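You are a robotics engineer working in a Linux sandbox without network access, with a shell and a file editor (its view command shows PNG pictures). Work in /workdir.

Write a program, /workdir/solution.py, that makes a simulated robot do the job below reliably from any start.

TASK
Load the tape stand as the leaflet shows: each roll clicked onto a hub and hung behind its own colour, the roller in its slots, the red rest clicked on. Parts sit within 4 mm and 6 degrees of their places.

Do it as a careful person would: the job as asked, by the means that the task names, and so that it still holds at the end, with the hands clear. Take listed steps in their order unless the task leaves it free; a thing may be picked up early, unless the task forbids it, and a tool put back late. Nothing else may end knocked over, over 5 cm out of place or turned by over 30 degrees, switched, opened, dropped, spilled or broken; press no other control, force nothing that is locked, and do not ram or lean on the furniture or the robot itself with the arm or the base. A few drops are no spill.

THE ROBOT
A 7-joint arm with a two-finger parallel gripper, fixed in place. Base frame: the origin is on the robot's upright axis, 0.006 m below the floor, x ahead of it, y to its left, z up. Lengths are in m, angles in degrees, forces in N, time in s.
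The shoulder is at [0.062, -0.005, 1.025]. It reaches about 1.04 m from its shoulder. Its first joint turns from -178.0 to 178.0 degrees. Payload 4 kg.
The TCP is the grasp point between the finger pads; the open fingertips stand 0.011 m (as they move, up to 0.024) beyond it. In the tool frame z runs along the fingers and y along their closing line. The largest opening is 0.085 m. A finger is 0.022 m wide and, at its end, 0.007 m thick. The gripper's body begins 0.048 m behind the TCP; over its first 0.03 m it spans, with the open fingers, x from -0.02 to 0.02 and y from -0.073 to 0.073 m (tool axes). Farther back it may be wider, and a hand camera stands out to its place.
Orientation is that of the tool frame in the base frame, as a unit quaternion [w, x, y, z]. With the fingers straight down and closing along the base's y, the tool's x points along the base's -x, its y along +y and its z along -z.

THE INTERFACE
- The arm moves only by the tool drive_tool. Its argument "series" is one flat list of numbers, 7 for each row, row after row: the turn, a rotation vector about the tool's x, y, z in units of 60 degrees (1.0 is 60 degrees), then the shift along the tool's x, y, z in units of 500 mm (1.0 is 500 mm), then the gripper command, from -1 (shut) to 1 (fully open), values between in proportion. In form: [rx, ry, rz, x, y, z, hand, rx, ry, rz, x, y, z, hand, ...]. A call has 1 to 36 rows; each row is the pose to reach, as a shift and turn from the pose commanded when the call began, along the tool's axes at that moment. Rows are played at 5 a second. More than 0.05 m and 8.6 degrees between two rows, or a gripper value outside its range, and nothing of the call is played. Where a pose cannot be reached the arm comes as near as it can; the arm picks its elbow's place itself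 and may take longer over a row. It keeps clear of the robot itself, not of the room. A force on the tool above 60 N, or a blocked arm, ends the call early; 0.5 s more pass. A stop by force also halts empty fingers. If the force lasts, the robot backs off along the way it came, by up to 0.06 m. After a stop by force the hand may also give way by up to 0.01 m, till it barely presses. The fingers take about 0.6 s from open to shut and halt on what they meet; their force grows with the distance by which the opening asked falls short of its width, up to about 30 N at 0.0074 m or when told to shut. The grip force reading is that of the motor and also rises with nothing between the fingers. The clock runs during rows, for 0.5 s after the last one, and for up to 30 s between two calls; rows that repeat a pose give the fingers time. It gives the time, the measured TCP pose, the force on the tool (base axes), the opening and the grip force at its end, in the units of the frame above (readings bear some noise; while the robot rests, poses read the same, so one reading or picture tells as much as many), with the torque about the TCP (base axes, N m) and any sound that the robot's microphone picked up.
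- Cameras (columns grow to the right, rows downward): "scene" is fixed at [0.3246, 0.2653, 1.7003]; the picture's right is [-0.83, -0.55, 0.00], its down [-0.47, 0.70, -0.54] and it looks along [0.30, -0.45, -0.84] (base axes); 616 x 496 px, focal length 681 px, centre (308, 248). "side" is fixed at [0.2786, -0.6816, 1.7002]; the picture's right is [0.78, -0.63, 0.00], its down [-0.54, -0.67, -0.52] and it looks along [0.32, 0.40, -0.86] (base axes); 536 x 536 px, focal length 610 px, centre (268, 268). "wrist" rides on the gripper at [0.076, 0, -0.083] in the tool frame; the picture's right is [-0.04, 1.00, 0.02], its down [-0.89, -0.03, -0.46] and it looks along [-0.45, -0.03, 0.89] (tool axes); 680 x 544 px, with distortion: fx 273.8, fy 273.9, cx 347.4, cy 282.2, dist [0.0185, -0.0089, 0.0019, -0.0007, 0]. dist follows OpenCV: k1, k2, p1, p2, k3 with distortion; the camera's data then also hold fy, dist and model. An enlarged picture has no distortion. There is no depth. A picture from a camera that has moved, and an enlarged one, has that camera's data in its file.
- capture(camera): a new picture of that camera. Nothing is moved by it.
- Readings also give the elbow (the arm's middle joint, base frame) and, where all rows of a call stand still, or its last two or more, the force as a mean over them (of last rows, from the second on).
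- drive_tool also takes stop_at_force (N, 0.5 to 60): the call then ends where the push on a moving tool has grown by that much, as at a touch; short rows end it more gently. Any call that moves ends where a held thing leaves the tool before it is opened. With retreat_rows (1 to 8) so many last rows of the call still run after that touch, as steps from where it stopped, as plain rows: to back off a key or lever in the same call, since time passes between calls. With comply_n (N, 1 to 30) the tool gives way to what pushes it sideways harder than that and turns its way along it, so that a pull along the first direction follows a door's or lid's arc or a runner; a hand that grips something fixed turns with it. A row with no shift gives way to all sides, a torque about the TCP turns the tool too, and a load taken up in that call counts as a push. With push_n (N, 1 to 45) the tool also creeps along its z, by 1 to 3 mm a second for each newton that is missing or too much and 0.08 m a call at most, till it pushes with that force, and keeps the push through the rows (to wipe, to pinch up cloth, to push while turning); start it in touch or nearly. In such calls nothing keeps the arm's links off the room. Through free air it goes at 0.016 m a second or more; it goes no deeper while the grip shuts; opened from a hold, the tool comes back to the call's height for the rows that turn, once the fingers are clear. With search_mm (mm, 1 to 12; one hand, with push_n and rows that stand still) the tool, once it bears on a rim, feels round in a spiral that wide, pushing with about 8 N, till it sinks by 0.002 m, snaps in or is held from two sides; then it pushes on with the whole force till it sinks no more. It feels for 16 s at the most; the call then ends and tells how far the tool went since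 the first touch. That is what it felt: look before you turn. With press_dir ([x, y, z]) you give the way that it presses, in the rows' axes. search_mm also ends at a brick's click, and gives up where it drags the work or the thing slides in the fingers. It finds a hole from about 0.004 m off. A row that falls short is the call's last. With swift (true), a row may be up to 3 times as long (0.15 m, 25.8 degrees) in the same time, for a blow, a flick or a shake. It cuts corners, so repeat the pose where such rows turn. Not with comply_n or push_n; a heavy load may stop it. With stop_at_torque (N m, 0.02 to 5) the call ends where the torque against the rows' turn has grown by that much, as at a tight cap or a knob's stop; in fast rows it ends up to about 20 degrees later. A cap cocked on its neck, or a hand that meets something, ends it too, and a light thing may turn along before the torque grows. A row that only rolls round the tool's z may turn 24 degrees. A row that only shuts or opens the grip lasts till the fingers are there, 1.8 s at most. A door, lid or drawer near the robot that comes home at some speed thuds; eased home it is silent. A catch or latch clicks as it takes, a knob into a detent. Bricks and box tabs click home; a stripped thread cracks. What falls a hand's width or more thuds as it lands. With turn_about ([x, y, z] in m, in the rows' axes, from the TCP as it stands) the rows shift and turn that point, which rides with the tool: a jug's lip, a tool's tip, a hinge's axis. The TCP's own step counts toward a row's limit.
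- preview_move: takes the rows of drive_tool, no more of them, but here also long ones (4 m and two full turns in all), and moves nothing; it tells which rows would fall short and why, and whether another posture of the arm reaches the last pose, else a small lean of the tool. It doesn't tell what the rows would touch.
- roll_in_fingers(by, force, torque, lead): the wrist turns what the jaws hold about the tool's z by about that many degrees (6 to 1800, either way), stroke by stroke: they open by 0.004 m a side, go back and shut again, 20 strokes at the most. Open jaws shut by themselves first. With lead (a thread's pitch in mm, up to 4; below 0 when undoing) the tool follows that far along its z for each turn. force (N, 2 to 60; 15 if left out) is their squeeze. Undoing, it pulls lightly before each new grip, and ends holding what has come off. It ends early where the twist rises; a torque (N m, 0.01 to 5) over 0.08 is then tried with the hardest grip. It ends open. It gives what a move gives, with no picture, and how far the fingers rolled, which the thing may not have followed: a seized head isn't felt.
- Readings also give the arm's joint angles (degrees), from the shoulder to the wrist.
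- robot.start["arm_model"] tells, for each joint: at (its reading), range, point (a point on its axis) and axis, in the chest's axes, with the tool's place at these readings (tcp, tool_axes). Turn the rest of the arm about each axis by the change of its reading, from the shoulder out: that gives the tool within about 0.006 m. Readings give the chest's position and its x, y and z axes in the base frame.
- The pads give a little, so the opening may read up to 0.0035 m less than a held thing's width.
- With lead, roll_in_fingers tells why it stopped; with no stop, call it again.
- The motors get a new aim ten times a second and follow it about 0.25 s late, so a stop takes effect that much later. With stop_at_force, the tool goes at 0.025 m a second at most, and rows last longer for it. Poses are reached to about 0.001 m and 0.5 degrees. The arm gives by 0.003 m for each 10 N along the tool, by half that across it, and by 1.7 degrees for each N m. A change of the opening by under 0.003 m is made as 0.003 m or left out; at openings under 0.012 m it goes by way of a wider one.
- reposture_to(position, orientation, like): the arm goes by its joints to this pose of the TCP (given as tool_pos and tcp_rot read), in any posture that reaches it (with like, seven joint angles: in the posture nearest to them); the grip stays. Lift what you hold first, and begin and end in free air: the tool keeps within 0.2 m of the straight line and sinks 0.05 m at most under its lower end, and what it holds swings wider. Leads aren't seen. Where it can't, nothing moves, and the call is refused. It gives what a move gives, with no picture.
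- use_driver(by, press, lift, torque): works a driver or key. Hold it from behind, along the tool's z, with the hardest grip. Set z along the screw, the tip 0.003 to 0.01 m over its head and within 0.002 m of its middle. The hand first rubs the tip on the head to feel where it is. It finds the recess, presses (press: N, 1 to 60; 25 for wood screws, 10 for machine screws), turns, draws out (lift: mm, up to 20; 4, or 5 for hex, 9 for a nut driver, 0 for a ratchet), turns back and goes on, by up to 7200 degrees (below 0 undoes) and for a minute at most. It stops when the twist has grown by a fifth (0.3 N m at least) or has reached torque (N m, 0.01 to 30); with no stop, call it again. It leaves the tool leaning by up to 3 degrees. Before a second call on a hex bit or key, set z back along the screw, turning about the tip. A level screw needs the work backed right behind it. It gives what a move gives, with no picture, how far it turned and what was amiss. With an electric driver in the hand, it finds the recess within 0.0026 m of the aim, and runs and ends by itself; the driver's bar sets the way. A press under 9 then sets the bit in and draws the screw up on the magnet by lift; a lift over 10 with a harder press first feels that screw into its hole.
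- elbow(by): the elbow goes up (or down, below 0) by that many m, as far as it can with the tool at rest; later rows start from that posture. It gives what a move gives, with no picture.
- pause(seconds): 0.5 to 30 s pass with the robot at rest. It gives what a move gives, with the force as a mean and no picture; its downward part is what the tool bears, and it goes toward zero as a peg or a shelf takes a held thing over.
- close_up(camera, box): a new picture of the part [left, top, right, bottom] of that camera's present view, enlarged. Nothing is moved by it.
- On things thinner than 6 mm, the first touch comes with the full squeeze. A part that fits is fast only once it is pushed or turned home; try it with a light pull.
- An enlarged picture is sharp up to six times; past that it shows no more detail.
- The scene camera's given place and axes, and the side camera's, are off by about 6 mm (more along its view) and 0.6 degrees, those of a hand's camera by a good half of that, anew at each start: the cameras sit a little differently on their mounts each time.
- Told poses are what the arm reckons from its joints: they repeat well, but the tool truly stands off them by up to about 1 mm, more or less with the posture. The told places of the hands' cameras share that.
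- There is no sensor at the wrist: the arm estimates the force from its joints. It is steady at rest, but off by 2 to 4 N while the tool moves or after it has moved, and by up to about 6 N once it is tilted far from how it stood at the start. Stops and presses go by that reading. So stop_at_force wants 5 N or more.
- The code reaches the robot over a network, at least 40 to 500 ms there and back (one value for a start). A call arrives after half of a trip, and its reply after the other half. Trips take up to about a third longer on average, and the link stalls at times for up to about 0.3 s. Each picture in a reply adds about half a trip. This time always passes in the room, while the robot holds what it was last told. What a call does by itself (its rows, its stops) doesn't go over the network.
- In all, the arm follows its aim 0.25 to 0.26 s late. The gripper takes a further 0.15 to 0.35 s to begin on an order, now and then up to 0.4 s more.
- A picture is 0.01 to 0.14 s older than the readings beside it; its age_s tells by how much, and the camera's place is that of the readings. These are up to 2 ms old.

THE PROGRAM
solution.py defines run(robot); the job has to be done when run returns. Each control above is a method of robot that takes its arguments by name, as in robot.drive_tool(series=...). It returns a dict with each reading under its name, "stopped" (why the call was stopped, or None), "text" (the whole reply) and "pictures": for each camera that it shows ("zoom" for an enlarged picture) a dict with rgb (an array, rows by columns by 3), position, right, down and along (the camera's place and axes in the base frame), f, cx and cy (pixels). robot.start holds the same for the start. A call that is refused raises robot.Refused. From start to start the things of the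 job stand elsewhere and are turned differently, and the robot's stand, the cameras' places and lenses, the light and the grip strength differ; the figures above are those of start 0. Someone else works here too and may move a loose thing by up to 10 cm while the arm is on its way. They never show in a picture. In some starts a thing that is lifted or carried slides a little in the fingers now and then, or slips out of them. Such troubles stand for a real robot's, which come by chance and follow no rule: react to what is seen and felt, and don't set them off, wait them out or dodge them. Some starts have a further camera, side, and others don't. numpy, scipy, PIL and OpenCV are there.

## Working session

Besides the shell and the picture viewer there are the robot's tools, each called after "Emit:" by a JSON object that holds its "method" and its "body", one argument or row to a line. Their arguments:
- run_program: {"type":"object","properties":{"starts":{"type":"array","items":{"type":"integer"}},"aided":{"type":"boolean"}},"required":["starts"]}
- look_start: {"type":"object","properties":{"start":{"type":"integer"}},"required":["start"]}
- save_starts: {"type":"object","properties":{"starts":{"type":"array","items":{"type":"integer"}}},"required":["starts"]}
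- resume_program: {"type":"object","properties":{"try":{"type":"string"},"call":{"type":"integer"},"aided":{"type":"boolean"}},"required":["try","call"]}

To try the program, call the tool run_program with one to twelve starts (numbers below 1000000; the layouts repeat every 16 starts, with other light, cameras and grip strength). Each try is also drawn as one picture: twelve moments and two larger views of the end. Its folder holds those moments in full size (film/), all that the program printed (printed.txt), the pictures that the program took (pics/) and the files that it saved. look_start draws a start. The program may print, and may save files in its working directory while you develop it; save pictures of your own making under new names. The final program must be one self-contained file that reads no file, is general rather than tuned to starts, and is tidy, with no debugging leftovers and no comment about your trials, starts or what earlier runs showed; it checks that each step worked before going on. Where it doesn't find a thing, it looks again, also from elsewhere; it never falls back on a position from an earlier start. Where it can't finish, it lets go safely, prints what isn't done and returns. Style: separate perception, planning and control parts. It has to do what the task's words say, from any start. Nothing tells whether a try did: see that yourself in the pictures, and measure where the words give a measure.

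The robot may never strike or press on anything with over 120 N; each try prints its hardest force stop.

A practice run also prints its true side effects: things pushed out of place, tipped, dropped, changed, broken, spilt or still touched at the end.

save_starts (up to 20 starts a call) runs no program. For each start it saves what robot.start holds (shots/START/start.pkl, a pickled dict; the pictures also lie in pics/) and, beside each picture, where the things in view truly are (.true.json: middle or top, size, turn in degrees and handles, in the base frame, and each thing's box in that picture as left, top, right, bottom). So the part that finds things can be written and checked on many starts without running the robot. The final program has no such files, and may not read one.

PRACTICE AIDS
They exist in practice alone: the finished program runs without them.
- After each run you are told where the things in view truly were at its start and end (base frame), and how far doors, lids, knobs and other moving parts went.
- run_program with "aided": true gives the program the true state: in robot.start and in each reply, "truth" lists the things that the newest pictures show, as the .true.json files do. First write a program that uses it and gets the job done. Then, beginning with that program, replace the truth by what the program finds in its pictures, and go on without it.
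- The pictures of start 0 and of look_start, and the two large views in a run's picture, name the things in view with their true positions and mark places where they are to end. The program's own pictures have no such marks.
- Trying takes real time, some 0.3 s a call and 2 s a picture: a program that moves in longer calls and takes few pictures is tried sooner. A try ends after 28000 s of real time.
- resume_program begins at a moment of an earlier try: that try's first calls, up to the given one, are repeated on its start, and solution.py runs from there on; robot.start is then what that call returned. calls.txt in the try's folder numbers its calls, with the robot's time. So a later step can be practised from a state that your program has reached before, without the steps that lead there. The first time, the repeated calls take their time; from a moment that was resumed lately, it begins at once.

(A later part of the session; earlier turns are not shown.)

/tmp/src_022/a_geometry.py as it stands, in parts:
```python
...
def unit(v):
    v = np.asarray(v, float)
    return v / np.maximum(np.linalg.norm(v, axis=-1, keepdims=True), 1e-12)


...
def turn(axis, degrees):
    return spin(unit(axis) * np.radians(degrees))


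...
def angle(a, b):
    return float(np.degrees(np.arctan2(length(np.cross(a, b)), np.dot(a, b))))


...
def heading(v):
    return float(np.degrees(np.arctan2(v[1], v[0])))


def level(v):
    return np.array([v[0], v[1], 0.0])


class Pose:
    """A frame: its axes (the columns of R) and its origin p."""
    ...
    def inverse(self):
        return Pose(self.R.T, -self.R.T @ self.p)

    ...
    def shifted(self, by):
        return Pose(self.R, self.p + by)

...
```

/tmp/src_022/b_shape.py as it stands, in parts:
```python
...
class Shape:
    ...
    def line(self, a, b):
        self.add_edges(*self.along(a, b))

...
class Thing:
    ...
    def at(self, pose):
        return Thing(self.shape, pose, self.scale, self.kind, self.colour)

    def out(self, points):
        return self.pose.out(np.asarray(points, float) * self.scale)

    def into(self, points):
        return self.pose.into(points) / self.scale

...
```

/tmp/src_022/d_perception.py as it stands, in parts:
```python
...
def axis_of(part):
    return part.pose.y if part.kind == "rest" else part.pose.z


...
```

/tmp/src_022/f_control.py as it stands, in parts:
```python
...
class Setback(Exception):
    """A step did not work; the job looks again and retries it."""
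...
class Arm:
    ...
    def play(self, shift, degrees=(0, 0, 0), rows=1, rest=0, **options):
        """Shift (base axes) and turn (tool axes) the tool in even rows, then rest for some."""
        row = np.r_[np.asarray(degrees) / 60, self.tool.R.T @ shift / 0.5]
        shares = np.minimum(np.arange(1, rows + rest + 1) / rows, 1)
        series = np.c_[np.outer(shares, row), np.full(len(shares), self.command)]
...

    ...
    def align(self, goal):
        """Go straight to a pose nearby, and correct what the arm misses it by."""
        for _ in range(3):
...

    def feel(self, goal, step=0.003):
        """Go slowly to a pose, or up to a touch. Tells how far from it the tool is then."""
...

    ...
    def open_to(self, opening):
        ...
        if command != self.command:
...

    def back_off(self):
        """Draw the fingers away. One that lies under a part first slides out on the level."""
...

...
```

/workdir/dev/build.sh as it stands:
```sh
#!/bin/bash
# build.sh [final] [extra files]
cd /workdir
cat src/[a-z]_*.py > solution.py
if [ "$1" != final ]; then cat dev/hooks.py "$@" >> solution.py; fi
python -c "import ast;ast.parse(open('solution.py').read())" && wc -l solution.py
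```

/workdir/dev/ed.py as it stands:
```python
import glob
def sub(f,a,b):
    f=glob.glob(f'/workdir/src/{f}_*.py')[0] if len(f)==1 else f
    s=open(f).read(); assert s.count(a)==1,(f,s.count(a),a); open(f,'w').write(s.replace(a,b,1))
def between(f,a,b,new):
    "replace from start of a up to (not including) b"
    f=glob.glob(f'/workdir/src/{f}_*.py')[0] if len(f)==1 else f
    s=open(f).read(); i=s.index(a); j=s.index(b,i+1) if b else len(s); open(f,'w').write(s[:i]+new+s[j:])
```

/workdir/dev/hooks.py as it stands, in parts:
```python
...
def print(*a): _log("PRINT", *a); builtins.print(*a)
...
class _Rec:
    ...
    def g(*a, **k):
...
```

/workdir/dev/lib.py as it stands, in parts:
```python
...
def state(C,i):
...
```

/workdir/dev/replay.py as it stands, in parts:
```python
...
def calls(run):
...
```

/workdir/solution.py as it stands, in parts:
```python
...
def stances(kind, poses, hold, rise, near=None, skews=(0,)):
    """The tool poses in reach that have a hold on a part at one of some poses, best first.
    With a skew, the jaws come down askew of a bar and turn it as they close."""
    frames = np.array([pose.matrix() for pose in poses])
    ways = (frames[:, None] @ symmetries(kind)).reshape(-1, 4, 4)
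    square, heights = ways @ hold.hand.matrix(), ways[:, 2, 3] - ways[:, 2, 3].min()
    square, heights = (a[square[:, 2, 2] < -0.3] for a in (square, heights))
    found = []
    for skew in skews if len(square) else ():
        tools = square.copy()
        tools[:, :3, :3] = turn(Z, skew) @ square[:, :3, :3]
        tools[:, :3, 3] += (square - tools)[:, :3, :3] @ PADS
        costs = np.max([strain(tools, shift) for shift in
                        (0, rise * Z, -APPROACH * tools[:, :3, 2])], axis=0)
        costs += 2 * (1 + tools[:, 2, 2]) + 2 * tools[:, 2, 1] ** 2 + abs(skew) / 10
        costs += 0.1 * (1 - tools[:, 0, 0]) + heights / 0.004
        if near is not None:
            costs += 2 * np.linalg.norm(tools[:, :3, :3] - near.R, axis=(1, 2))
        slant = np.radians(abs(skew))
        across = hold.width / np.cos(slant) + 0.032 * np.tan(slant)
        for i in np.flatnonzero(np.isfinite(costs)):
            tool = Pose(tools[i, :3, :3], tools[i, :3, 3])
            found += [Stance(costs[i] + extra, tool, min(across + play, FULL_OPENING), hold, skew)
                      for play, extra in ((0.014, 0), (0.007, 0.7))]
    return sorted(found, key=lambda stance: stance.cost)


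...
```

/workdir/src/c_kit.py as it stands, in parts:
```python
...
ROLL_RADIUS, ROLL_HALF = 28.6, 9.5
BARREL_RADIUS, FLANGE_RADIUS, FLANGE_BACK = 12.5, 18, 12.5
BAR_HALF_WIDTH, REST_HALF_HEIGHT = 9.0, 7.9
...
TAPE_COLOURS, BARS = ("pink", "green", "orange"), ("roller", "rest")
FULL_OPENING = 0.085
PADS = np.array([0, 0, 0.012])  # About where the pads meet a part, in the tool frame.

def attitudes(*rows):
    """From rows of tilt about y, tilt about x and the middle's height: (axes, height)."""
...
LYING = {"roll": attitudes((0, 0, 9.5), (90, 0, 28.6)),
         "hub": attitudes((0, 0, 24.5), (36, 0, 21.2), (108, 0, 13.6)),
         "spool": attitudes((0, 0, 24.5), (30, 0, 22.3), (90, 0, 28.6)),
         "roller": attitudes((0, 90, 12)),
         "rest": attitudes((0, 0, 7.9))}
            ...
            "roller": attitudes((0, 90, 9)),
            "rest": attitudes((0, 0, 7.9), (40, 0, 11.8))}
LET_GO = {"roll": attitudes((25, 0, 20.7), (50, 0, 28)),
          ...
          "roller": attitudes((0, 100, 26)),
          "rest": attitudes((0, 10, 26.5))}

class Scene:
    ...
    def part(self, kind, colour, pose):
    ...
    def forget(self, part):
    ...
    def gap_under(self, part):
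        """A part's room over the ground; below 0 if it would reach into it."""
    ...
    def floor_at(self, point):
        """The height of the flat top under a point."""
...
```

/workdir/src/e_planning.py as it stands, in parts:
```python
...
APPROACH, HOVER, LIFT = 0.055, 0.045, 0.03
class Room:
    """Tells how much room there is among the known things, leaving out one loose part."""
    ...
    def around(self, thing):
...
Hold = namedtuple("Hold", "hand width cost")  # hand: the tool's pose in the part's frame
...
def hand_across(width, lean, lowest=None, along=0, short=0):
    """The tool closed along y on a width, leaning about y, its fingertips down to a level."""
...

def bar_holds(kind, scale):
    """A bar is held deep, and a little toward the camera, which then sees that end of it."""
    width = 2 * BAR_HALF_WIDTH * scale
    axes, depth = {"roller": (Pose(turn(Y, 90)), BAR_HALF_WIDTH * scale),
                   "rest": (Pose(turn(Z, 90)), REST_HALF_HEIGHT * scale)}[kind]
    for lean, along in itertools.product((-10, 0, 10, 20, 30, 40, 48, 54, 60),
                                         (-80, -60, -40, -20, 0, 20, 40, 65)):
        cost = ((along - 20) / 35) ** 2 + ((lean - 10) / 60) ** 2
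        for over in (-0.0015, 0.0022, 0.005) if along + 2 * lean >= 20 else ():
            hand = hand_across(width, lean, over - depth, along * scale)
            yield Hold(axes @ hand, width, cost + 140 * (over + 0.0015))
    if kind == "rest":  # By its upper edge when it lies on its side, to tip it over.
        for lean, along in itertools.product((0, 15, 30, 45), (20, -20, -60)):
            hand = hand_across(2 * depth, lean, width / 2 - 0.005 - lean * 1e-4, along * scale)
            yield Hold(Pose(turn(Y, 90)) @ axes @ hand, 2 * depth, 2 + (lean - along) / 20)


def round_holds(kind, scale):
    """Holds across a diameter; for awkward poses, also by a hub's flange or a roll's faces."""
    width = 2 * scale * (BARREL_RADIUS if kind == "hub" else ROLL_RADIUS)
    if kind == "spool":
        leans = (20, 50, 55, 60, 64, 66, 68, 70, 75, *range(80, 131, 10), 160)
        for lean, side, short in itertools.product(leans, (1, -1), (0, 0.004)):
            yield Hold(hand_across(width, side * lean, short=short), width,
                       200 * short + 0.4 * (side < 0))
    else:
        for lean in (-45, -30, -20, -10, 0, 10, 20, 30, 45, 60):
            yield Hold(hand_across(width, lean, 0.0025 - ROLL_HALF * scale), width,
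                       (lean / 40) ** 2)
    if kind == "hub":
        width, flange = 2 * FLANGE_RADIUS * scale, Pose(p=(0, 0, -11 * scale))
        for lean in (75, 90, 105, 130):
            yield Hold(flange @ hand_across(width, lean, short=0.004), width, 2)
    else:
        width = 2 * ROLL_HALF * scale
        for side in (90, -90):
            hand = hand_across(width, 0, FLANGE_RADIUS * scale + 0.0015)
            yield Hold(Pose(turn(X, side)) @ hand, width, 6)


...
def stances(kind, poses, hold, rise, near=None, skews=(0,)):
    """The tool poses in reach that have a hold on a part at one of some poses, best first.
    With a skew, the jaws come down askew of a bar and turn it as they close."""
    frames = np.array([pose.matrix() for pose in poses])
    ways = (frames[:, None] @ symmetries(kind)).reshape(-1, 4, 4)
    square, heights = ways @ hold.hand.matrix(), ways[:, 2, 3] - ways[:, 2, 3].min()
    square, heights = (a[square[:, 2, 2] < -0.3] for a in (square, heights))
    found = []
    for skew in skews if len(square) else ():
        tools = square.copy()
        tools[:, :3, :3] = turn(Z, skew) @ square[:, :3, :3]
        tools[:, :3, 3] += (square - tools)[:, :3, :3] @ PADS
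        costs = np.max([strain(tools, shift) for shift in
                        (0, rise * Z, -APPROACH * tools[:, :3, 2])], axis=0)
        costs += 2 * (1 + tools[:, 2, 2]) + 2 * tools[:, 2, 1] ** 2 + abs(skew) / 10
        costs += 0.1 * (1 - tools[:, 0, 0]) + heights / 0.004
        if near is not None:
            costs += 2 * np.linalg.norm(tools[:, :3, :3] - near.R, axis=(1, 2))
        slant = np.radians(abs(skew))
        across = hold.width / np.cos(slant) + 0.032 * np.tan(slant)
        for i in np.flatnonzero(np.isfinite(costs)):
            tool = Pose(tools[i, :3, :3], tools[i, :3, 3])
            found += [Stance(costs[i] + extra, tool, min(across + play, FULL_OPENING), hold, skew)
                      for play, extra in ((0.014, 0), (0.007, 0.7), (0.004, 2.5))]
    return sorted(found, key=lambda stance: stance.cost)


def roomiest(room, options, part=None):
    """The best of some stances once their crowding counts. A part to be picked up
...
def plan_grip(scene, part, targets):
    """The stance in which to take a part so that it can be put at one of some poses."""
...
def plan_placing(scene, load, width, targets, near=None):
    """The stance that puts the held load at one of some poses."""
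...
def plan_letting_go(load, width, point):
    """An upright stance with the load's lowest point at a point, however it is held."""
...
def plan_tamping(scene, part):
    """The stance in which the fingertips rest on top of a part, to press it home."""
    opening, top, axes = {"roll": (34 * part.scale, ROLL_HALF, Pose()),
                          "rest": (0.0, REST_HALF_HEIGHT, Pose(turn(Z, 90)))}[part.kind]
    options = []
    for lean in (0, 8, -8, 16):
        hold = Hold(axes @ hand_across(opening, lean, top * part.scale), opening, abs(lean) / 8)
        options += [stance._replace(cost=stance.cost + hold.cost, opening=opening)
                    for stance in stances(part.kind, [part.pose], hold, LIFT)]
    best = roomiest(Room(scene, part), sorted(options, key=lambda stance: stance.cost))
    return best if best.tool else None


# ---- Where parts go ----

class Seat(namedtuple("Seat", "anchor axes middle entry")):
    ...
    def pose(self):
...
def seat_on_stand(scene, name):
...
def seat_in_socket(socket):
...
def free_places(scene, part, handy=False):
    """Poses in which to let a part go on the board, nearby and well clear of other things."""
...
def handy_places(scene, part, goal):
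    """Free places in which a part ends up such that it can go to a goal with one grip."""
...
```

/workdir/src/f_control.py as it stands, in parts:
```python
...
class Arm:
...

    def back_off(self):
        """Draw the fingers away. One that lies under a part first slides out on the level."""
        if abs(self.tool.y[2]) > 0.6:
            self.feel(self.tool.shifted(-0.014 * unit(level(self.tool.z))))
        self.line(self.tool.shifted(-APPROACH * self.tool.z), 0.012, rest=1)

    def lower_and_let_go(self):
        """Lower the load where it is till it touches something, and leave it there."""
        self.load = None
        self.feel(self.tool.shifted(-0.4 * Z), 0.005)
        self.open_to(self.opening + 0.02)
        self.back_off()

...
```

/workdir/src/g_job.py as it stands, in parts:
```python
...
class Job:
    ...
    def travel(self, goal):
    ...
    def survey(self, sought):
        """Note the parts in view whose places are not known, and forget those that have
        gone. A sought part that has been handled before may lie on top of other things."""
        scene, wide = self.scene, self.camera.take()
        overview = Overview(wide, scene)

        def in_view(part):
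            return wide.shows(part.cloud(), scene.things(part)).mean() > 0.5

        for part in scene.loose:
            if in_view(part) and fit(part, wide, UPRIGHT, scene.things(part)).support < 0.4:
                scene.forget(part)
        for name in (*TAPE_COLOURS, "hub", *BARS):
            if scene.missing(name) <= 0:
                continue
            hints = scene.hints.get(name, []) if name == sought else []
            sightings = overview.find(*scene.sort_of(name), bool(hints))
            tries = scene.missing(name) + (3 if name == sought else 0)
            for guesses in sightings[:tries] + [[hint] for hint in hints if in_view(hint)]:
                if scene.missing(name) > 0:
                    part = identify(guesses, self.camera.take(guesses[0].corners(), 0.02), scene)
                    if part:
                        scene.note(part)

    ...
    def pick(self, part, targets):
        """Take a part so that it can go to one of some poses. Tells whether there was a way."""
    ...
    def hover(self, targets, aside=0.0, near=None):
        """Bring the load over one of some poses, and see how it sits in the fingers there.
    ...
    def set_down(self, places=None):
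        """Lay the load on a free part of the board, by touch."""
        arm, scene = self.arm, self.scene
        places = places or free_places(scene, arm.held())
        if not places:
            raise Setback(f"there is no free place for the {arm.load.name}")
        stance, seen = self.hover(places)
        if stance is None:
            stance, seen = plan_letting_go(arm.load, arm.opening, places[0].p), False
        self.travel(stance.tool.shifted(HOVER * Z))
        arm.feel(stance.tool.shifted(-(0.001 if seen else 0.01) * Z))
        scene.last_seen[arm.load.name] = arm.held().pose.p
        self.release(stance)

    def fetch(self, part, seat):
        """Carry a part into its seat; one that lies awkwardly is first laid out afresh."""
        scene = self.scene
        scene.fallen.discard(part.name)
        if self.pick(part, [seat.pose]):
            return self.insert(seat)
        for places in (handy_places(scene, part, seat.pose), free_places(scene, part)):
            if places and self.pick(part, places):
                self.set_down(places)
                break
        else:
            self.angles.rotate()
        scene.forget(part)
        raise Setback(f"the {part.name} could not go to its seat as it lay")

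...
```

```bash
cd /workdir/dev && export OMP_NUM_THREADS=1; cat > lay.py <<'E'
from lib import *
def show(s): return s and (round(float(s.cost),1),round(angle(s.tool.z,-Z)),round(s.opening*1e3),(s.hold.hand.p*1e3).round(1))
C=calls('023_start14'); o=state(C,280); p=o.found; sc=o.scene
pl=free_places(sc,p,handy=True); g=plan_grip(sc,p,pl); print(len(pl),show(g),g and show(plan_placing(sc,p.at(g.hold.hand.inverse()),g.hold.width,pl)))
room=Room(sc,p)
for h in round_holds('hub',p.scale):
    a=stances('hub',[p.pose],h,LIFT); b=stances('hub',pl,h,HOVER)
    print(round(angle(h.hand.z,-Z)),round(h.width*1e3),len(a),roomiest(room,a,p).cost,len(b),roomiest(room,b[:200]).cost)
E
python lay.py
```

```text
104 None None
45 25 12 inf 2754 0.026089747121392236
30 25 0 inf 3891 0.011740909816019163
20 25 0 inf 3807 0.08157940620750877
10 25 0 inf 3645 0.23462498296769435
0 25 0 inf 3144 0.42095005983242134
10 25 0 inf 3147 0.29621203594596845
20 25 0 inf 2949 0.11435571063350315
30 25 0 inf 2880 0.011740909816019163
45 25 15 inf 2187 0.026089747121392236
60 25 18 inf 1641 0.2040096108484519
75 37 12 inf 1230 inf
90 37 12 inf 639 inf
105 37 24 1.0452515950260328 210 inf
130 37 21 1.4225962242127652 0 inf
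```

```bash
cd /workdir/dev && export OMP_NUM_THREADS=1; python - <<'E'
from ed import *
between('e','''        for lean in (-45, -30, -20, -10, 0, 10, 20, 30, 45, 60):''','''        width, flange = 2''','''        for lean in (-45, -30, -20, -10, 0, 10, 20, 30, 45, 60):
            yield Hold(hand_across(width, lean, lowest), width, (lean / 40) ** 2)
    if kind == "hub":
        for lean in (75, 90, 100):
            yield Hold(hand_across(width, lean, lowest, short=0.005), width, 2)
''')
sub('e','''    width = 2 * scale * (BARREL_RADIUS if kind == "hub" else ROLL_RADIUS)
''','''    width = 2 * scale * (BARREL_RADIUS if kind == "hub" else ROLL_RADIUS)
    lowest = 0.0025 - ROLL_HALF * scale
''')
E
cat > lay.py <<'E'
from lib import *
def show(s): return s and (round(float(s.cost),1),round(angle(s.tool.z,-Z)),round(s.opening*1e3))
C=calls('023_start14'); o=state(C,280); p0=o.found; sc=o.scene
rng=np.random.default_rng(0)
for kind,(R,h) in (('hub',LYING['hub'][2]),('rest',attitudes((90,0,9))[0])):
  n=0
  if kind=='rest': sc.loose=[]
  while n<14:
    pt=sc.stand.out((rng.uniform(-220,120),rng.uniform(100,450) if kind=='hub' else rng.uniform(-350,50),0)); pt[2]=sc.floor_at(pt)+h*sc.scale
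    p=sc.part(kind,None,Pose(turn(Z,rng.uniform(0,360))@R,pt)) if n or kind=='rest' else p0
    if n and (Room(sc,p).around(p)<0.002 or sc.gap_under(p)<-0.001): continue
    n+=1; t=time.time(); goal=seat_in_socket(sc.sockets[2]).pose if kind=='hub' else seat_on_stand(sc,'rest').pose
    for k,pl in enumerate(([goal],handy_places(sc,p,goal),free_places(sc,p,True),free_places(sc,p))):
        g=plan_grip(sc,p,pl)
        if g: break
    print(kind,sc.stand.into(p.pose.p).round(),round(heading(axis_of(p))),k,show(g),g and show(plan_placing(sc,p.at(g.hold.hand.inverse()),g.hold.width,pl)),round(time.time()-t,1))
E
timeout 550 python lay.py
```

```text
hub [-140.  345.    2.] -91 3 (1.0, 15, 51) (1.2, 57, 51) 1.5
hub [-206.  106.    2.] -67 1 (0.4, 33, 39) (0.5, 39, 39) 1.2
hub [ 90. 312.  14.] -97 1 (0.4, 33, 39) (0.5, 39, 39) 1.1
hub [-219.  400.    2.] 12 1 (0.3, 33, 39) (0.5, 39, 39) 1.2
hub [ 28. 161.  14.] -49 1 (0.4, 18, 39) (0.9, 54, 39) 1.4
hub [-210.  143.    2.] -119 1 (0.6, 33, 39) (0.5, 39, 39) 1.2
hub [  0. 315.  14.] 138 1 (0.5, 33, 39) (0.5, 39, 39) 1.1
hub [  1. 341.  14.] 140 1 (2.1, 33, 39) (0.5, 39, 39) 1.1
hub [-174.  353.    2.] -171 1 (1.3, 8, 39) (1.6, 64, 39) 1.2
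hub [-115.  270.   14.] -40 1 (0.4, 33, 39) (0.5, 39, 39) 1.2
hub [ 98. 225.  14.] -154 1 (0.8, 33, 39) (0.5, 39, 39) 1.3
hub [-111.  308.   14.] 122 1 (0.5, 33, 39) (0.5, 39, 39) 1.3
hub [-87. 412.  14.] 82 1 (0.6, 33, 39) (0.5, 39, 39) 1.2
hub [ 48. 184.  14.] -44 1 (0.1, 8, 39) (1.6, 65, 39) 1.3
rest [-200. -216.   -3.] 144 1 (0.0, 0, 30) (5.4, 50, 20) 0.4
rest [   8. -270.    9.] 69 3 (0.9, 15, 30) (4.4, 52, 23) 0.7
rest [  95. -174.    9.] 74 3 (1.9, 30, 39) (4.6, 56, 23) 1.0
rest [ -50. -180.    9.] -47 1 (0.0, 0, 30) (5.4, 50, 20) 0.5
rest [118.  30.   9.] -104 3 (4.4, 15, 32) (4.4, 52, 23) 1.1
rest [  47. -184.    9.] -6 1 (1.1, 0, 30) (5.4, 50, 20) 0.4
rest [-215.   -5.   -3.] 83 1 (0.1, 0, 30) (5.4, 50, 20) 0.4
rest [ 105. -290.    9.] 80 3 (2.2, 45, 39) (5.0, 63, 30) 0.7
rest [ -11. -339.    9.] -11 3 (0.5, 15, 30) (4.4, 52, 23) 0.8
rest [-215.  -47.   -3.] -85 1 (0.1, 0, 30) (5.4, 50, 20) 0.4
rest [-197. -212.   -3.] -115 1 (0.1, 0, 30) (5.4, 50, 20) 0.4
rest [-205.  -21.   -3.] -120 1 (0.0, 0, 30) (5.4, 50, 20) 0.5
rest [  62. -346.    9.] -139 3 (6.2, 30, 85) (4.6, 56, 23) 0.7
rest [  74. -326.    9.] -133 3 (5.5, 30, 69) (4.6, 56, 23) 0.7
```

```bash
cd /workdir/dev && python - <<'E'
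from ed import *
sub('c','"rest": attitudes((0, 10, 26.5))}','"rest": attitudes((0, 10, 26.5), (90, 0, 9))}')
E
cd /workdir && dev/build.sh dev/only_rest.py; tail -12 solution.py; sed -n 426,430p runs/023_start7/calls.txt
```

```text
2096 solution.py
    finally:
        _log("END cpu", round(time.process_time()))
        if type(robot).__name__ != "Replay": pickle.dump(rec.calls, open("calls.pkl", "wb")); open("log.txt", "w").write("\n".join(_L) + "\n")

def _only(self):
    self.arm.line(self.arm.tool.shifted(0.1 * Z))
    self.persist(self.measure_stand); sc = self.scene
    sc.clicked |= set(TAPE_COLOURS)
    for n in (*TAPE_COLOURS, "roller"): sc.placed[n] = sc.part(*sc.sort_of(n), seat_on_stand(sc, n).pose)
    self.ATTEMPTS = 4
    print(self.persist(self.fit_part, "rest"))
Job.do = _only
426 801.1 s drive_tool
427 802.8 s drive_tool
428 804.8 s drive_tool
429 806.0 s drive_tool
430 809.7 s reposture_to
```

Emit:
{"method": "resume_program", "body": {
  "try": "023_start7",
  "call": 428,
  "aided": true
}}

```text
start 7: the program ran to its end; ended at 805 s after 0 calls; force stops 0; side effects: none; picture: runs/024_start7/film.png
truly, at the start (base frame, m): tape hub middle [0.602, 0.046, 0.791], turned -94.0 degrees; tape hub middle [0.607, 0.131, 0.791], turned -94.0 degrees; tape hub middle [0.613, 0.216, 0.791], turned -94.0 degrees; guide roller middle [0.562, -0.424, 0.781], turned -4.0 degrees; pink marking tape roll middle [0.724, 0.114, 0.776], turned 177.0 degrees; green marking tape roll middle [0.743, 0.224, 0.776], turned 86.0 degrees; orange marking tape roll middle [0.712, 0.031, 0.776], turned 83.0 degrees; red tape rest middle [0.692, -0.431, 0.774], turned 103.0 degrees; tape stand base middle [0.635, -0.147, 0.799],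 turned -94.0 degrees; tape stand parts board middle [0.65, -0.148, 0.767], turned -94.0 degrees
truly, at the end (base frame, m): tape hub middle [0.673, -0.214, 0.822], turned -4.0 degrees; tape hub middle [0.678, -0.15, 0.822], turned -3.0 degrees; tape hub middle [0.682, -0.086, 0.822], turned -4.0 degrees; guide roller middle [0.622, -0.147, 0.808], turned -4.0 degrees; pink marking tape roll middle [0.682, -0.086, 0.822], turned -4.0 degrees; green marking tape roll middle [0.678, -0.15, 0.822], turned 177.0 degrees; orange marking tape roll middle [0.673, -0.214, 0.822], turned 176.0 degrees; red tape rest middle [0.646, -0.438, 0.775], turned 175.0 degrees; tape stand base middle [0.635, -0.147, 0.799], turned -94.0 degrees; tape stand parts board middle [0.65, -0.148, 0.767], turned -94.0 degrees; tape stand leaflet middle [0.928, -0.204, 0.879], turned -88.0 degrees
Traceback (most recent call last):
  File "solution.py", line 2083, in run
    try: _run(rec)
         ~~~~^^^^^
  File "solution.py", line 1994, in run
    Job(robot).do()
    ~~~^^^^^^^
  File "solution.py", line 2047, in g
    t = time.process_time(); r = f(*a, **k); _G["cpu"] = time.process_time() - t
                                 ~^^^^^^^^^
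  File "solution.py", line 1646, in __init__
    self.camera = Camera(robot, self.arm)
                  ~~~~~~^^^^^^^^^^^^^^^^^
  File "solution.py", line 1605, in __init__
    self.lens = robot.start["pictures"]["wrist"]
                ~~~~~~~~~~~~~~~~~~~~~~~^^^^^^^^^
KeyError: 'wrist'
```

```bash
cd /workdir && cat >> dev/only_rest.py <<'E'
_run2 = run
def run(robot):
    robot.start["pictures"] = robot.capture(camera="wrist")["pictures"]
    _run2(robot)
E
dev/build.sh dev/only_rest.py
```

```text
2100 solution.py
```

Emit:
{"method": "resume_program", "body": {
  "try": "023_start7",
  "call": 428,
  "aided": true
}}

```text
start 7: the program ran to its end; ended at 1111 s after 172 calls; force stops 0; side effects: none; picture: runs/025_start7/film.png
truly, at the start (base frame, m): tape hub middle [0.602, 0.046, 0.791], turned -94.0 degrees; tape hub middle [0.607, 0.131, 0.791], turned -94.0 degrees; tape hub middle [0.613, 0.216, 0.791], turned -94.0 degrees; guide roller middle [0.562, -0.424, 0.781], turned -4.0 degrees; pink marking tape roll middle [0.724, 0.114, 0.776], turned 177.0 degrees; green marking tape roll middle [0.743, 0.224, 0.776], turned 86.0 degrees; orange marking tape roll middle [0.712, 0.031, 0.776], turned 83.0 degrees; red tape rest middle [0.692, -0.431, 0.774], turned 103.0 degrees; tape stand base middle [0.635, -0.147, 0.799], turned -94.0 degrees; tape stand parts board middle [0.65, -0.148, 0.767], turned -94.0 degrees
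truly, at the end (base frame, m): tape hub middle [0.673, -0.214, 0.822], turned -4.0 degrees; tape hub middle [0.678, -0.15, 0.822], turned -3.0 degrees; tape hub middle [0.682, -0.086, 0.822], turned -4.0 degrees; guide roller middle [0.622, -0.147, 0.808], turned -4.0 degrees; pink marking tape roll middle [0.682, -0.086, 0.822], turned -4.0 degrees; green marking tape roll middle [0.678, -0.15, 0.822], turned 177.0 degrees; orange marking tape roll middle [0.673, -0.214, 0.822], turned 176.0 degrees; red tape rest middle [0.59, -0.144, 0.812], turned -94.0 degrees; tape stand base middle [0.635, -0.147, 0.799], turned -94.0 degrees; tape stand parts board middle [0.65, -0.148, 0.767], turned -94.0 degrees; tape stand leaflet middle [0.928, -0.204, 0.879], turned -88.0 degrees
Trying again: the rest could not go to its seat as it lay.
Trying again: the rest slipped out of the fingers.
Trying again: the rest could not go to its seat as it lay.
True
```

```bash
cd /workdir && d=$(ls -d runs/* | tail -1); echo $d; cut -c1-180 $d/log.txt | tail -40
```

```text
runs/025_start7
[92 981s] NOTE drive_tool ['stopped in row 10: the held thing left the tool; the commanded pose is'] F [1.2, -0.1, -0.1] w 0.0
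[92 981s] PRINT Trying again: the rest slipped out of the fingers.
[92 981s] === STEP rest
[98 986s] identify OK 24 sup 0.94 rest/ [  48.3 -263.6   17.7] tilt 85.4 hd 153.0 up 88.5 ERR [-2.2  1.4  2. ] Ttilt 90 cpu 7.1
[98 986s] surveyed ['rest'] cpu 8.7
[98 986s] plan_grip None
[98 986s] plan_grip cost 0.7 tilt 5 camhd -31 hold [ 27.9 -59.9   0. ] open 30 skew 0 q [-35.  69.  -0.  31.  -1.  85.   4.] cpu 0.1
[102 1001s] identify OK 7 sup 0.93 rest/ [  53.6 -266.6   17.5] tilt 85.5 hd 153.0 up 88.5 ERR [ 2.9 -1.9  1.8] Ttilt 90 cpu 0.2
[102 1001s] plan_grip cost 2.3 tilt 5 camhd -46 hold [ 27.9 -59.9   0. ] open 39 skew -15 q [-36.  69.  -0.  29.  -2.  85. -10.] cpu 0.1
[105 1005s] identify OK 7 sup 0.95 rest/ [  51.5 -264.4   17.1] tilt 86.1 hd 153.1 up 83.2 ERR [1.  0.4 1.4] Ttilt 90 cpu 1.2
[110 1014s] feel [-0.   0.3 -0.4] 0.36deg F [ 1.  -0.9 -0.6]
[111 1016s] closed 16.3 F [ 0.7 -0.4 -0.2]
[113 1019s] plan_grip cost 0.5 tilt 4 camhd -46 hold [ 27.9 -59.9   0. ] open 30 skew 0 q [-36.  68.  -0.  33.  -2.  83. -10.] cpu 0.1
[116 1022s] identify OK 7 sup 0.87 rest/ [  45.5 -279.3   16.2] tilt 93.8 hd -42.4 up 88.4 ERR [ 3.  -2.1  0.5] Ttilt 93 cpu 0.3
[121 1030s] feel [-0.2 -0.2 -0.7] 0.29deg F [ 1.2 -0.7 -0.3]
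[122 1032s] closed 16.3 F [ 1.3 -0.9 -0.1]
[123 1034s] plan_placing cost 5.4 tilt 50 camhd -49 hold [ 27.9 -59.9   0. ] open 20 skew 0 q [-53.  68.  -0.  58. -54.  70.  32.] cpu 0.0
[128 1041s] load sup 0.92 slid [ 1.7  0.6 -0.3] 1.4deg rest/ [  60.9 -240.7   56.6] tilt 91.1 hd -44.1 up 43.9 ERR [ 3.  -4.6  1.9] Ttilt 45 w 16.0 cpu 0.3
[128 1041s] plan_placing None
[133 1053s] NOTE drive_tool ['stopped in row 17: the force on the tool changed by as much as was ask'] F [0.0, -0.1, 1.1] w 0.016
[133 1053s] feel [ 0.7 -0.2 14.2] 0.15deg F [ 0.  -0.1  1.1]
[135 1056s] PRINT Trying again: the rest could not go to its seat as it lay.
[135 1056s] === STEP rest
[140 1061s] identify OK 24 sup 0.91 rest/ [  39.5 -286.5    7.9] tilt 90.0 hd 154.8 up 0.0 ERR [-0.5  0.1  0.2] Ttilt 0 cpu 0.5
[140 1061s] surveyed ['rest'] cpu 2.4
[140 1061s] plan_grip cost 0.2 tilt 10 camhd -29 hold [ 0.  17.  19.8] open 32 skew 0 q [-37.  70.  -0.  33.  -1.  67.   8.] cpu 0.9
[144 1069s] identify OK 7 sup 0.94 rest/ [  39.5 -286.     7.9] tilt 90.0 hd 154.8 up 0.0 ERR [-0.4  0.6  0.2] Ttilt 0 cpu 0.2
[149 1078s] feel [ 0.4 -0.1 -0.3] 0.22deg F [ 0.9 -0.3  0.2]
[150 1079s] closed 17.9 F [ 1.3 -0.1  1.4]
[151 1082s] plan_placing cost 1.5 tilt 10 camhd 86 hold [ 0.  17.  19.8] open 25 skew 0 q [-19.  46.  -0.  80. -11.  58. 111.] cpu 0.0
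[156 1091s] load sup 0.87 slid [-0.4 -0.6 -0.8] 0.1deg rest/ [-45.8  -0.5  91.4] tilt 89.8 hd 89.8 up 0.2 ERR [-0.1 -0.8  0.7] Ttilt 0 w 17.9 cpu 0.3
[157 1091s] seat sup 0.81 [-0.5 -0.7  0.4] [ 0.1  0.1 -0. ]
[159 1095s] feel [-0.6  0.3 -0.6] 0.24deg F [ 0.1  0.1 -0.7]
[163 1101s] feel [-0.   0.2  1.8] 0.35deg F [ 0.  -0.1  3.3]
[164 1101s] load sup 0.91 slid [-0.2  0.5 -0.6] 0.0deg rest/ [-45.6  -0.9  48.4] tilt 90.1 hd 90.2 up 0.1 ERR [-0.  -1.2  0.7] Ttilt 0 w 17.9 cpu 0.3
[167 1105s] NOTE drive_tool ['heard: snap'] F [-3.7, -0.1, 13.1] w 0.0179
[168 1107s] press True (-0.1:0,-1,6) (-0.2:-2,-0,11) (-1.3:-4,-0,13) (-1.3:0,-1,3)
[171 1110s] seated True sup 0.91 [-0.4 -0.7  1.8] rest/ [-46.1  -0.7  47.4] tilt 90.0 hd 90.0 up 0.0 ERR [-0.5 -0.9  1.7] Ttilt 0
[171 1110s] PRINT True
[171 1110s] END cpu 35
```

```bash
cd /workdir && cut -c1-190 runs/025_start7/log.txt | head -n -40 | tail -32
```

```text
[17 839s] calib 4 sup 0.64 [ 636.  -148.3  768.7] scale 0.9984 [-1.   2.2 -2.4] [0.  0.1 0. ] worst 0.34
[21 850s] calib 5 sup 0.62 [ 635.6 -147.4  766.3] scale 0.9975 [-1.9  2.1  0.3] [0.  0.  0.2] worst 0.41
[21 850s] === STEP rest
[27 862s] identify OK 4 sup 0.91 rest/ [  30.9 -288.9    9. ] tilt 90.0 hd 178.8 up 90.0 ERR [0.8 0.3 0.3] Ttilt 90 cpu 0.7
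[27 862s] surveyed ['rest'] cpu 1.2
[27 862s] plan_grip None
[27 862s] plan_grip cost 0.0 tilt 0 camhd -5 hold [ 27.9 -59.9   0. ] open 30 skew 0 q [-39.  65.  -0.  42.  -0.  73.  34.] cpu 0.1
[31 869s] identify OK 7 sup 0.93 rest/ [  32.6 -289.3    9. ] tilt 90.0 hd 178.7 up 90.0 ERR [ 2.4 -0.2  0.3] Ttilt 90 cpu 0.2
[36 878s] feel [ 0.8 -0.1 -0.4] 0.37deg F [ 1.  -0.1  0.4]
[37 879s] closed 16.0 F [ 0.9 -0.5  0.1]
[38 882s] plan_placing cost 5.4 tilt 50 camhd -49 hold [ 27.9 -59.9   0. ] open 20 skew 0 q [-53.  68.  -0.  58. -54.  70.  32.] cpu 0.0
[43 889s] load sup 0.83 slid [ 2.8 -0.2 -0.7] 2.8deg rest/ [  61.3 -241.3   57.1] tilt 92.1 hd -43.1 up 40.7 ERR [ 3.4 -4.3  0.4] Ttilt 40 w 16.0 cpu 0.3
[43 889s] plan_placing None
[48 901s] NOTE drive_tool ['stopped in row 19: the force on the tool changed by as much as was ask'] F [0.3, 0.2, -0.1] w 0.016
[48 901s] feel [0.1 0.3 9.4] 0.40deg F [ 0.3  0.2 -0.1]
[50 904s] PRINT Trying again: the rest could not go to its seat as it lay.
[50 904s] === STEP rest
[55 909s] identify OK 24 sup 0.93 rest/ [  53.6 -266.1   18.2] tilt 85.2 hd 151.6 up 88.0 ERR [ 3.  -1.5  2.5] Ttilt 90 cpu 6.2
[55 909s] surveyed ['rest'] cpu 7.7
[55 909s] plan_grip None
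[55 909s] plan_grip cost 2.4 tilt 5 camhd -47 hold [ 27.9 -59.9   0. ] open 39 skew -15 q [-36.  70.  -0.  29.  -3.  86. -11.] cpu 0.1
[59 923s] identify OK 7 sup 0.95 rest/ [  50.9 -264.1   17.1] tilt 86.1 hd 151.7 up 82.8 ERR [0.4 0.7 1.4] Ttilt 90 cpu 1.2
[64 932s] feel [-0.3 -0.3 -0.6] 0.22deg F [ 0.8 -0.4  0.4]
[65 934s] closed 16.0 F [ 0.2  0.1 -0.5]
[67 937s] plan_grip cost 0.4 tilt 5 camhd -47 hold [ 27.9 -59.9   0. ] open 30 skew 0 q [-36.  67.  -0.  34.  -3.  82. -11.] cpu 0.2
[70 940s] identify OK 7 sup 0.83 rest/ [  45.5 -278.4   16.6] tilt 93.9 hd -43.5 up 87.7 ERR [ 3.  -1.2  0.9] Ttilt 93 cpu 0.2
[75 948s] feel [ 0.4 -0.4 -0.6] 0.50deg F [ 0.9  0.6 -0.6]
[76 950s] closed 16.3 F [0.7 0.7 0.3]
[77 952s] plan_placing cost 5.4 tilt 50 camhd -49 hold [ 27.9 -59.9   0. ] open 20 skew 0 q [-53.  68.  -0.  58. -54.  70.  32.] cpu 0.0
[82 959s] load sup 0.88 slid [1.3 0.3 2.2] 2.7deg rest/ [  62.1 -238.5   54.2] tilt 91.8 hd -43.0 up 43.7 ERR [ 5.3 -2.5 -0.5] Ttilt 48 w 16.3 cpu 0.3
[87 970s] load sup 0.86 slid [-0.2  0.9 -5.1] 3.4deg rest/ [  29.5 -276.3   61.4] tilt 87.8 hd 2.3 up 140.4 ERR [5.2 2.  2.7] Ttilt 142 w 16.0 cpu 0.3
[87 970s] plan_placing None
```

```bash
cd /workdir/dev && export OMP_NUM_THREADS=1; python - <<'E'
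from lib import *
C=calls('025_start7'); o=state(C,27); p=o.found; sc=o.scene
pl=free_places(sc,p,True); room=Room(sc,p)
print(sorted({(*sc.stand.into(q.p).round()[:2].astype(int).tolist(),round(heading(sc.stand.pose.R.T@q.y))%180) for q in pl}))
for h in list(bar_holds('rest',p.scale))[-12:]:
    a=stances('rest',[p.pose],h,LIFT); b=stances('rest',pl,h,HOVER)
    print((h.hand.p*1e3).round(),round(h.cost,1),len(a),round(roomiest(room,a,p).cost,1),len(b),round(roomiest(room,b).cost,1))
E
```

```text
Traceback (most recent call last):
  File "<stdin>", line 2, in <module>
  File "/workdir/dev/replay.py", line 12, in calls
    for c,p in C[0][2]['pictures'].items(): p['rgb']=np.array(Image.open(f'{d}/pics/000_{c}.png').convert('RGB'))
                                                              ~~~~~~~~~~^^^^^^^^^^^^^^^^^^^^^^^^^
FileNotFoundError: [Errno 2] No such file or directory: '/workdir/runs/025_start7/pics/000_wrist.png'
```

```bash
cd /workdir/dev && export OMP_NUM_THREADS=1; ls ../runs/025_start7/pics | head -4; cp ../runs/023_start7/pics/000_wrist.png ../runs/025_start7/pics/; python - <<'E'
from lib import *
C=calls('025_start7'); o=state(C,27); p=o.found; sc=o.scene
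pl=free_places(sc,p,True); room=Room(sc,p)
print(sorted({(*sc.stand.into(q.p).round()[:2].astype(int).tolist(),round(heading(sc.stand.pose.R.T@q.y))%180) for q in pl}))
for h in list(bar_holds('rest',p.scale))[-12:]:
    a=stances('rest',[p.pose],h,LIFT); b=stances('rest',pl,h,HOVER)
    print((h.hand.p*1e3).round(),round(h.cost,1),len(a),round(roomiest(room,a,p).cost,1),len(b),round(roomiest(room,b).cost,1))
E
```

```text
483_wrist.json
483_wrist.png
488_zoom.json
488_zoom.png
[(0, -280, 90), (0, -240, 90), (30, -280, 0), (30, -280, 90), (30, -240, 90), (30, -160, 0), (30, 240, 90), (30, 280, 90), (60, -320, 45), (60, -320, 135), (60, -280, 90), (60, -240, 45), (60, -240, 135), (60, -200, 45), (60, 240, 135), (60, 280, 90), (90, -280, 90), (90, 280, 90)]
[28. 20.  0.] 1.0 0 inf 96 5.4
[ 28. -20.   0.] 3.0 0 inf 93 5.4
[ 28. -60.   0.] 5.0 3 0.0 87 5.4
[28. 16.  0.] 1.8 3 0.1 69 inf
[ 28. -24.   0.] 3.8 3 0.1 60 inf
[ 28. -64.   0.] 5.8 3 0.1 51 inf
[27. 12.  0.] 2.5 3 0.3 54 inf
[ 27. -28.   0.] 4.5 3 0.3 54 inf
[ 27. -68.   0.] 6.5 3 0.3 57 inf
[24.  9.  0.] 3.2 3 0.6 63 inf
[ 24. -31.   0.] 5.2 3 0.6 60 inf
[ 24. -70.   0.] 7.2 3 0.6 57 inf
```

```bash
cd /workdir/dev && python - <<'E'
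from ed import *
sub('c','"rest": attitudes((0, 0, 7.9), (40, 0, 11.8))}','"rest": attitudes((0, 0, 7.9), (90, 0, 9))}')
sub('c','"rest": attitudes((0, 10, 26.5), (90, 0, 9))}','"rest": attitudes((0, 10, 26.5))}')
sub('e','((0.014, 0), (0.007, 0.7), (0.004, 2.5))]','((0.014, 0), (0.007, 0.7))]')
between('e','def bar_holds(','def round_holds(','''# In the rest's frame: axes with x along it and z up, as it lies on its face or on its side.
ON_FACE, ON_SIDE = Pose(turn(Z, 90)), Pose(turn(Y, 90) @ turn(Z, 90))


def bar_holds(kind, scale):
    """A bar is held deep, and a little toward the camera, which then sees that end of it."""
    wide, high = 2 * BAR_HALF_WIDTH * scale, 2 * REST_HALF_HEIGHT * scale
    sections = {"roller": [(Pose(turn(Y, 90)), wide, wide)],
                "rest": [(ON_FACE, wide, high), (ON_SIDE, high, wide)]}[kind]
    for (axes, width, height), lean, along in itertools.product(
            sections, (-10, 0, 10, 20, 30, 40, 48, 54, 60), (-80, -60, -40, -20, 0, 20, 40, 65)):
        cost = ((along - 20) / 35) ** 2 + ((lean - 10) / 60) ** 2
        for over in (-0.0015, 0.0022, 0.005) if along + 2 * lean >= 20 else ():
            hand = hand_across(width, lean, over - height / 2, along * scale)
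            yield Hold(axes @ hand, width, cost + 140 * (over + 0.0015))


''')
sub('e','"rest": (0.0, REST_HALF_HEIGHT, Pose(turn(Z, 90)))}','"rest": (0.0, REST_HALF_HEIGHT, ON_FACE)}')
sub('e','''# ---- Where parts go ----
''','''def plan_tipping(scene, rest):
    """For a rest that lies on its side: the tool's pose with the shut fingertips on one
    upper edge, and the arc along which they roll it onto its face."""
    room, options, bite = Room(scene, rest), [], 0.004
    height, width = 2 * BAR_HALF_WIDTH * rest.scale, 2 * REST_HALF_HEIGHT * rest.scale

    def way(stance):
        return unit(level(rest.pose.z) * rest.pose.into(stance.tool.p)[2])

    def falls_freely(stance):
        beside = rest.at(rest.pose.shifted(height * way(stance)))
        return room.around(beside) > 0.002 and abs(scene.gap_under(beside)) < 0.002

    for lean, side in itertools.product((0, 10, 20, 30), (1, -1)):
        hand = hand_across(0, lean, height / 2).shifted(side * (width / 2 - bite + FINGER) * Y)
        options += filter(falls_freely,
                          stances("rest", [rest.pose], Hold(ON_SIDE @ hand, 0, 0), LIFT))
    best = roomiest(room, sorted((stance._replace(opening=0) for stance in options),
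                                 key=lambda stance: stance.cost))
    if best.tool is None:
        return None
    spoke, axis = height * Z - bite * way(best), np.cross(Z, way(best))
    return best.tool, [turn(axis, degrees) @ spoke for degrees in range(0, 61, 10)]


# ---- Where parts go ----
''')
sub('c','FULL_OPENING = 0.085\n','FULL_OPENING, FINGER = 0.085, 0.007\n')
between('f','    def back_off(','    def lower_and_let_go','''    def back_off(self):
        self.line(self.tool.shifted(-APPROACH * self.tool.z), 0.012, rest=1)

''')
sub('g','''    def fetch(self, part, seat):
''','''    def tip_over(self, rest):
        """Roll the rest from its side onto its face. Tells whether there was a way."""
        arm, plan = self.arm, plan_tipping(self.scene, rest)
        if plan:
            tool, arc = plan
            self.travel(tool.shifted(LIFT * Z))
            arm.open_to(0)
            arm.align(tool.shifted(0.008 * Z))
            arm.feel(tool, 0.002)
            for shift in (-0.003 * Z, *np.diff(arc, axis=0)):
                arm.play(shift)
            arm.back_off()
        return plan is not None

    def lay_out(self, part, seat):
        """Move a part to where it lies more handily. Tells whether there was a way."""
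        for places in (handy_places(self.scene, part, seat.pose), free_places(self.scene, part)):
            if places and self.pick(part, places):
                self.set_down(places)
                return True
        return False

    def fetch(self, part, seat):
''')
between('g','''        for places in (handy_places(scene, part, seat.pose), free_places(scene, part)):''','''        scene.forget(part)
        raise Setback(f"the {part.name} could not''','''        if not (part.kind == "rest" and self.tip_over(part) or self.lay_out(part, seat)):
            self.angles.rotate()
''')
sub('g','''        stance, seen = self.hover(places)
        if stance is None:
            stance, seen = plan_letting_go(arm.load, arm.opening, places[0].p), False
''','''        planned = plan_placing(scene, arm.load, arm.opening, places)
        stance, seen = self.hover(places)
        if stance is None:
            stance, seen = planned or plan_letting_go(arm.load, arm.opening, places[0].p), False
''')
E
export OMP_NUM_THREADS=1; python - <<'E'
from lib import *
for run,i in (('025_start7',27),('025_start7',59),('023_start7',411),('025_start7',144)):
    C=calls(run); o=state(C,i); p=o.found; sc=o.scene; t=time.time()
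    r=plan_tipping(sc,p); print(r and (angle(r[0].z,-Z),p.into(r[0].out((0,0,.0237))),(r[1][-1]-r[1][0])*1e3),time.time()-t)
E
cd ..; dev/build.sh dev/only_rest.py
```

```text
(10.000000000000005, array([-10.8984,  -1.2424,  10.9074]), array([ 1.5697, 17.4796, -5.5137])) 0.017238855361938477
(17.59663001954173, array([-12.7558,  -2.5662,  10.9074]), array([ 9.4871, 14.7647, -5.5137])) 0.007530689239501953
(1.0517701885965627e-14, array([ -8.9833,   0.    , -10.91  ]), array([-17.466 ,   1.5741,  -5.506 ])) 0.012012481689453125
None 0.0005726814270019531
2141 solution.py
```

Emit:
{"method": "resume_program", "body": {
  "try": "023_start7",
  "call": 428,
  "aided": true
}}

```text
start 7: the program ran to its end; ended at 1061 s after 162 calls; force stops 0; side effects: none; picture: runs/026_start7/film.png
truly, at the start (base frame, m): tape hub middle [0.602, 0.046, 0.791], turned -94.0 degrees; tape hub middle [0.607, 0.131, 0.791], turned -94.0 degrees; tape hub middle [0.613, 0.216, 0.791], turned -94.0 degrees; guide roller middle [0.562, -0.424, 0.781], turned -4.0 degrees; pink marking tape roll middle [0.724, 0.114, 0.776], turned 177.0 degrees; green marking tape roll middle [0.743, 0.224, 0.776], turned 86.0 degrees; orange marking tape roll middle [0.712, 0.031, 0.776], turned 83.0 degrees; red tape rest middle [0.692, -0.431, 0.774], turned 103.0 degrees; tape stand base middle [0.635, -0.147, 0.799], turned -94.0 degrees; tape stand parts board middle [0.65, -0.148, 0.767], turned -94.0 degrees
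truly, at the end (base frame, m): tape hub middle [0.673, -0.213, 0.822], turned -4.0 degrees; tape hub middle [0.678, -0.15, 0.822], turned -3.0 degrees; tape hub middle [0.682, -0.086, 0.822], turned -4.0 degrees; guide roller middle [0.621, -0.147, 0.808], turned -4.0 degrees; pink marking tape roll middle [0.682, -0.086, 0.822], turned -4.0 degrees; green marking tape roll middle [0.678, -0.15, 0.822], turned 177.0 degrees; orange marking tape roll middle [0.673, -0.213, 0.822], turned 176.0 degrees; red tape rest middle [0.589, -0.144, 0.812], turned -94.0 degrees; tape stand base middle [0.635, -0.147, 0.799], turned -94.0 degrees; tape stand parts board middle [0.65, -0.148, 0.767], turned -94.0 degrees; tape stand leaflet middle [0.928, -0.204, 0.879], turned -88.0 degrees
Trying again: the rest could not go to its seat as it lay.
Trying again: the rest does not go into its seat as it is held.
True
```

```bash
cd /workdir && d=$(ls -d runs/* | tail -1); echo $d; cut -c1-170 $d/log.txt | sed -n 5,22p
```

```text
runs/026_start7
[21 850s] === STEP rest
[27 861s] identify OK 4 sup 0.94 rest/ [  31. -289.    9.] tilt 90.0 hd 178.8 up 90.0 ERR [0.8 0.1 0.2] Ttilt 90 cpu 0.7
[27 861s] surveyed ['rest'] cpu 1.2
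[27 861s] plan_grip None
[30 870s] closed 0.0 F [ 0.5 -0.1 -0.1]
[34 876s] feel [0.2 0.8 0.5] 0.38deg F [ 1.  -0.5  1.7]
[42 885s] PRINT Trying again: the rest could not go to its seat as it lay.
[42 885s] === STEP rest
[47 890s] identify OK 4 sup 0.95 rest/ [  29.9 -281.4    7.9] tilt 90.0 hd 179.6 up 0.0 ERR [ 0.3 -0.3  0.1] Ttilt 180 cpu 0.2
[47 890s] surveyed ['rest'] cpu 0.7
[47 890s] plan_grip cost 0.1 tilt 10 camhd -4 hold [ 0.  17.  19.8] open 32 skew 0 q [-38.  69.  -0.  36.  -6.  67.  35.] cpu 0.9
[51 898s] identify OK 7 sup 0.95 rest/ [  29.4 -281.4    7.9] tilt 90.0 hd 179.6 up 0.0 ERR [-0.2 -0.2  0.1] Ttilt 180 cpu 0.2
[56 906s] feel [-0.6  1.  -0.7] 0.26deg F [ 0.9 -0.7 -0.6]
[57 908s] closed 17.9 F [ 0.9 -1.1 -1.8]
[58 910s] plan_placing cost 1.6 tilt 10 camhd 86 hold [ 0.  17.  19.8] open 25 skew 0 q [-19.  46.  -0.  80. -11.  58. 111.] cpu 0.0
[63 918s] load sup 0.87 slid [ 0.3 -0.  -0.7] 0.1deg rest/ [-45.6  -0.3  91.4] tilt 89.8 hd 90.2 up 0.3 ERR [-0.  -0.7  1.7] Ttilt 178 w 17.9 cpu 0.3
[64 918s] seat sup 0.82 [-0.2 -0.6  0.2] [ 0.2  0.1 -0. ]
[66 922s] feel [ 0.3 -0.2  0.8] 0.51deg F [-0.7 -0.6  0.2]
```

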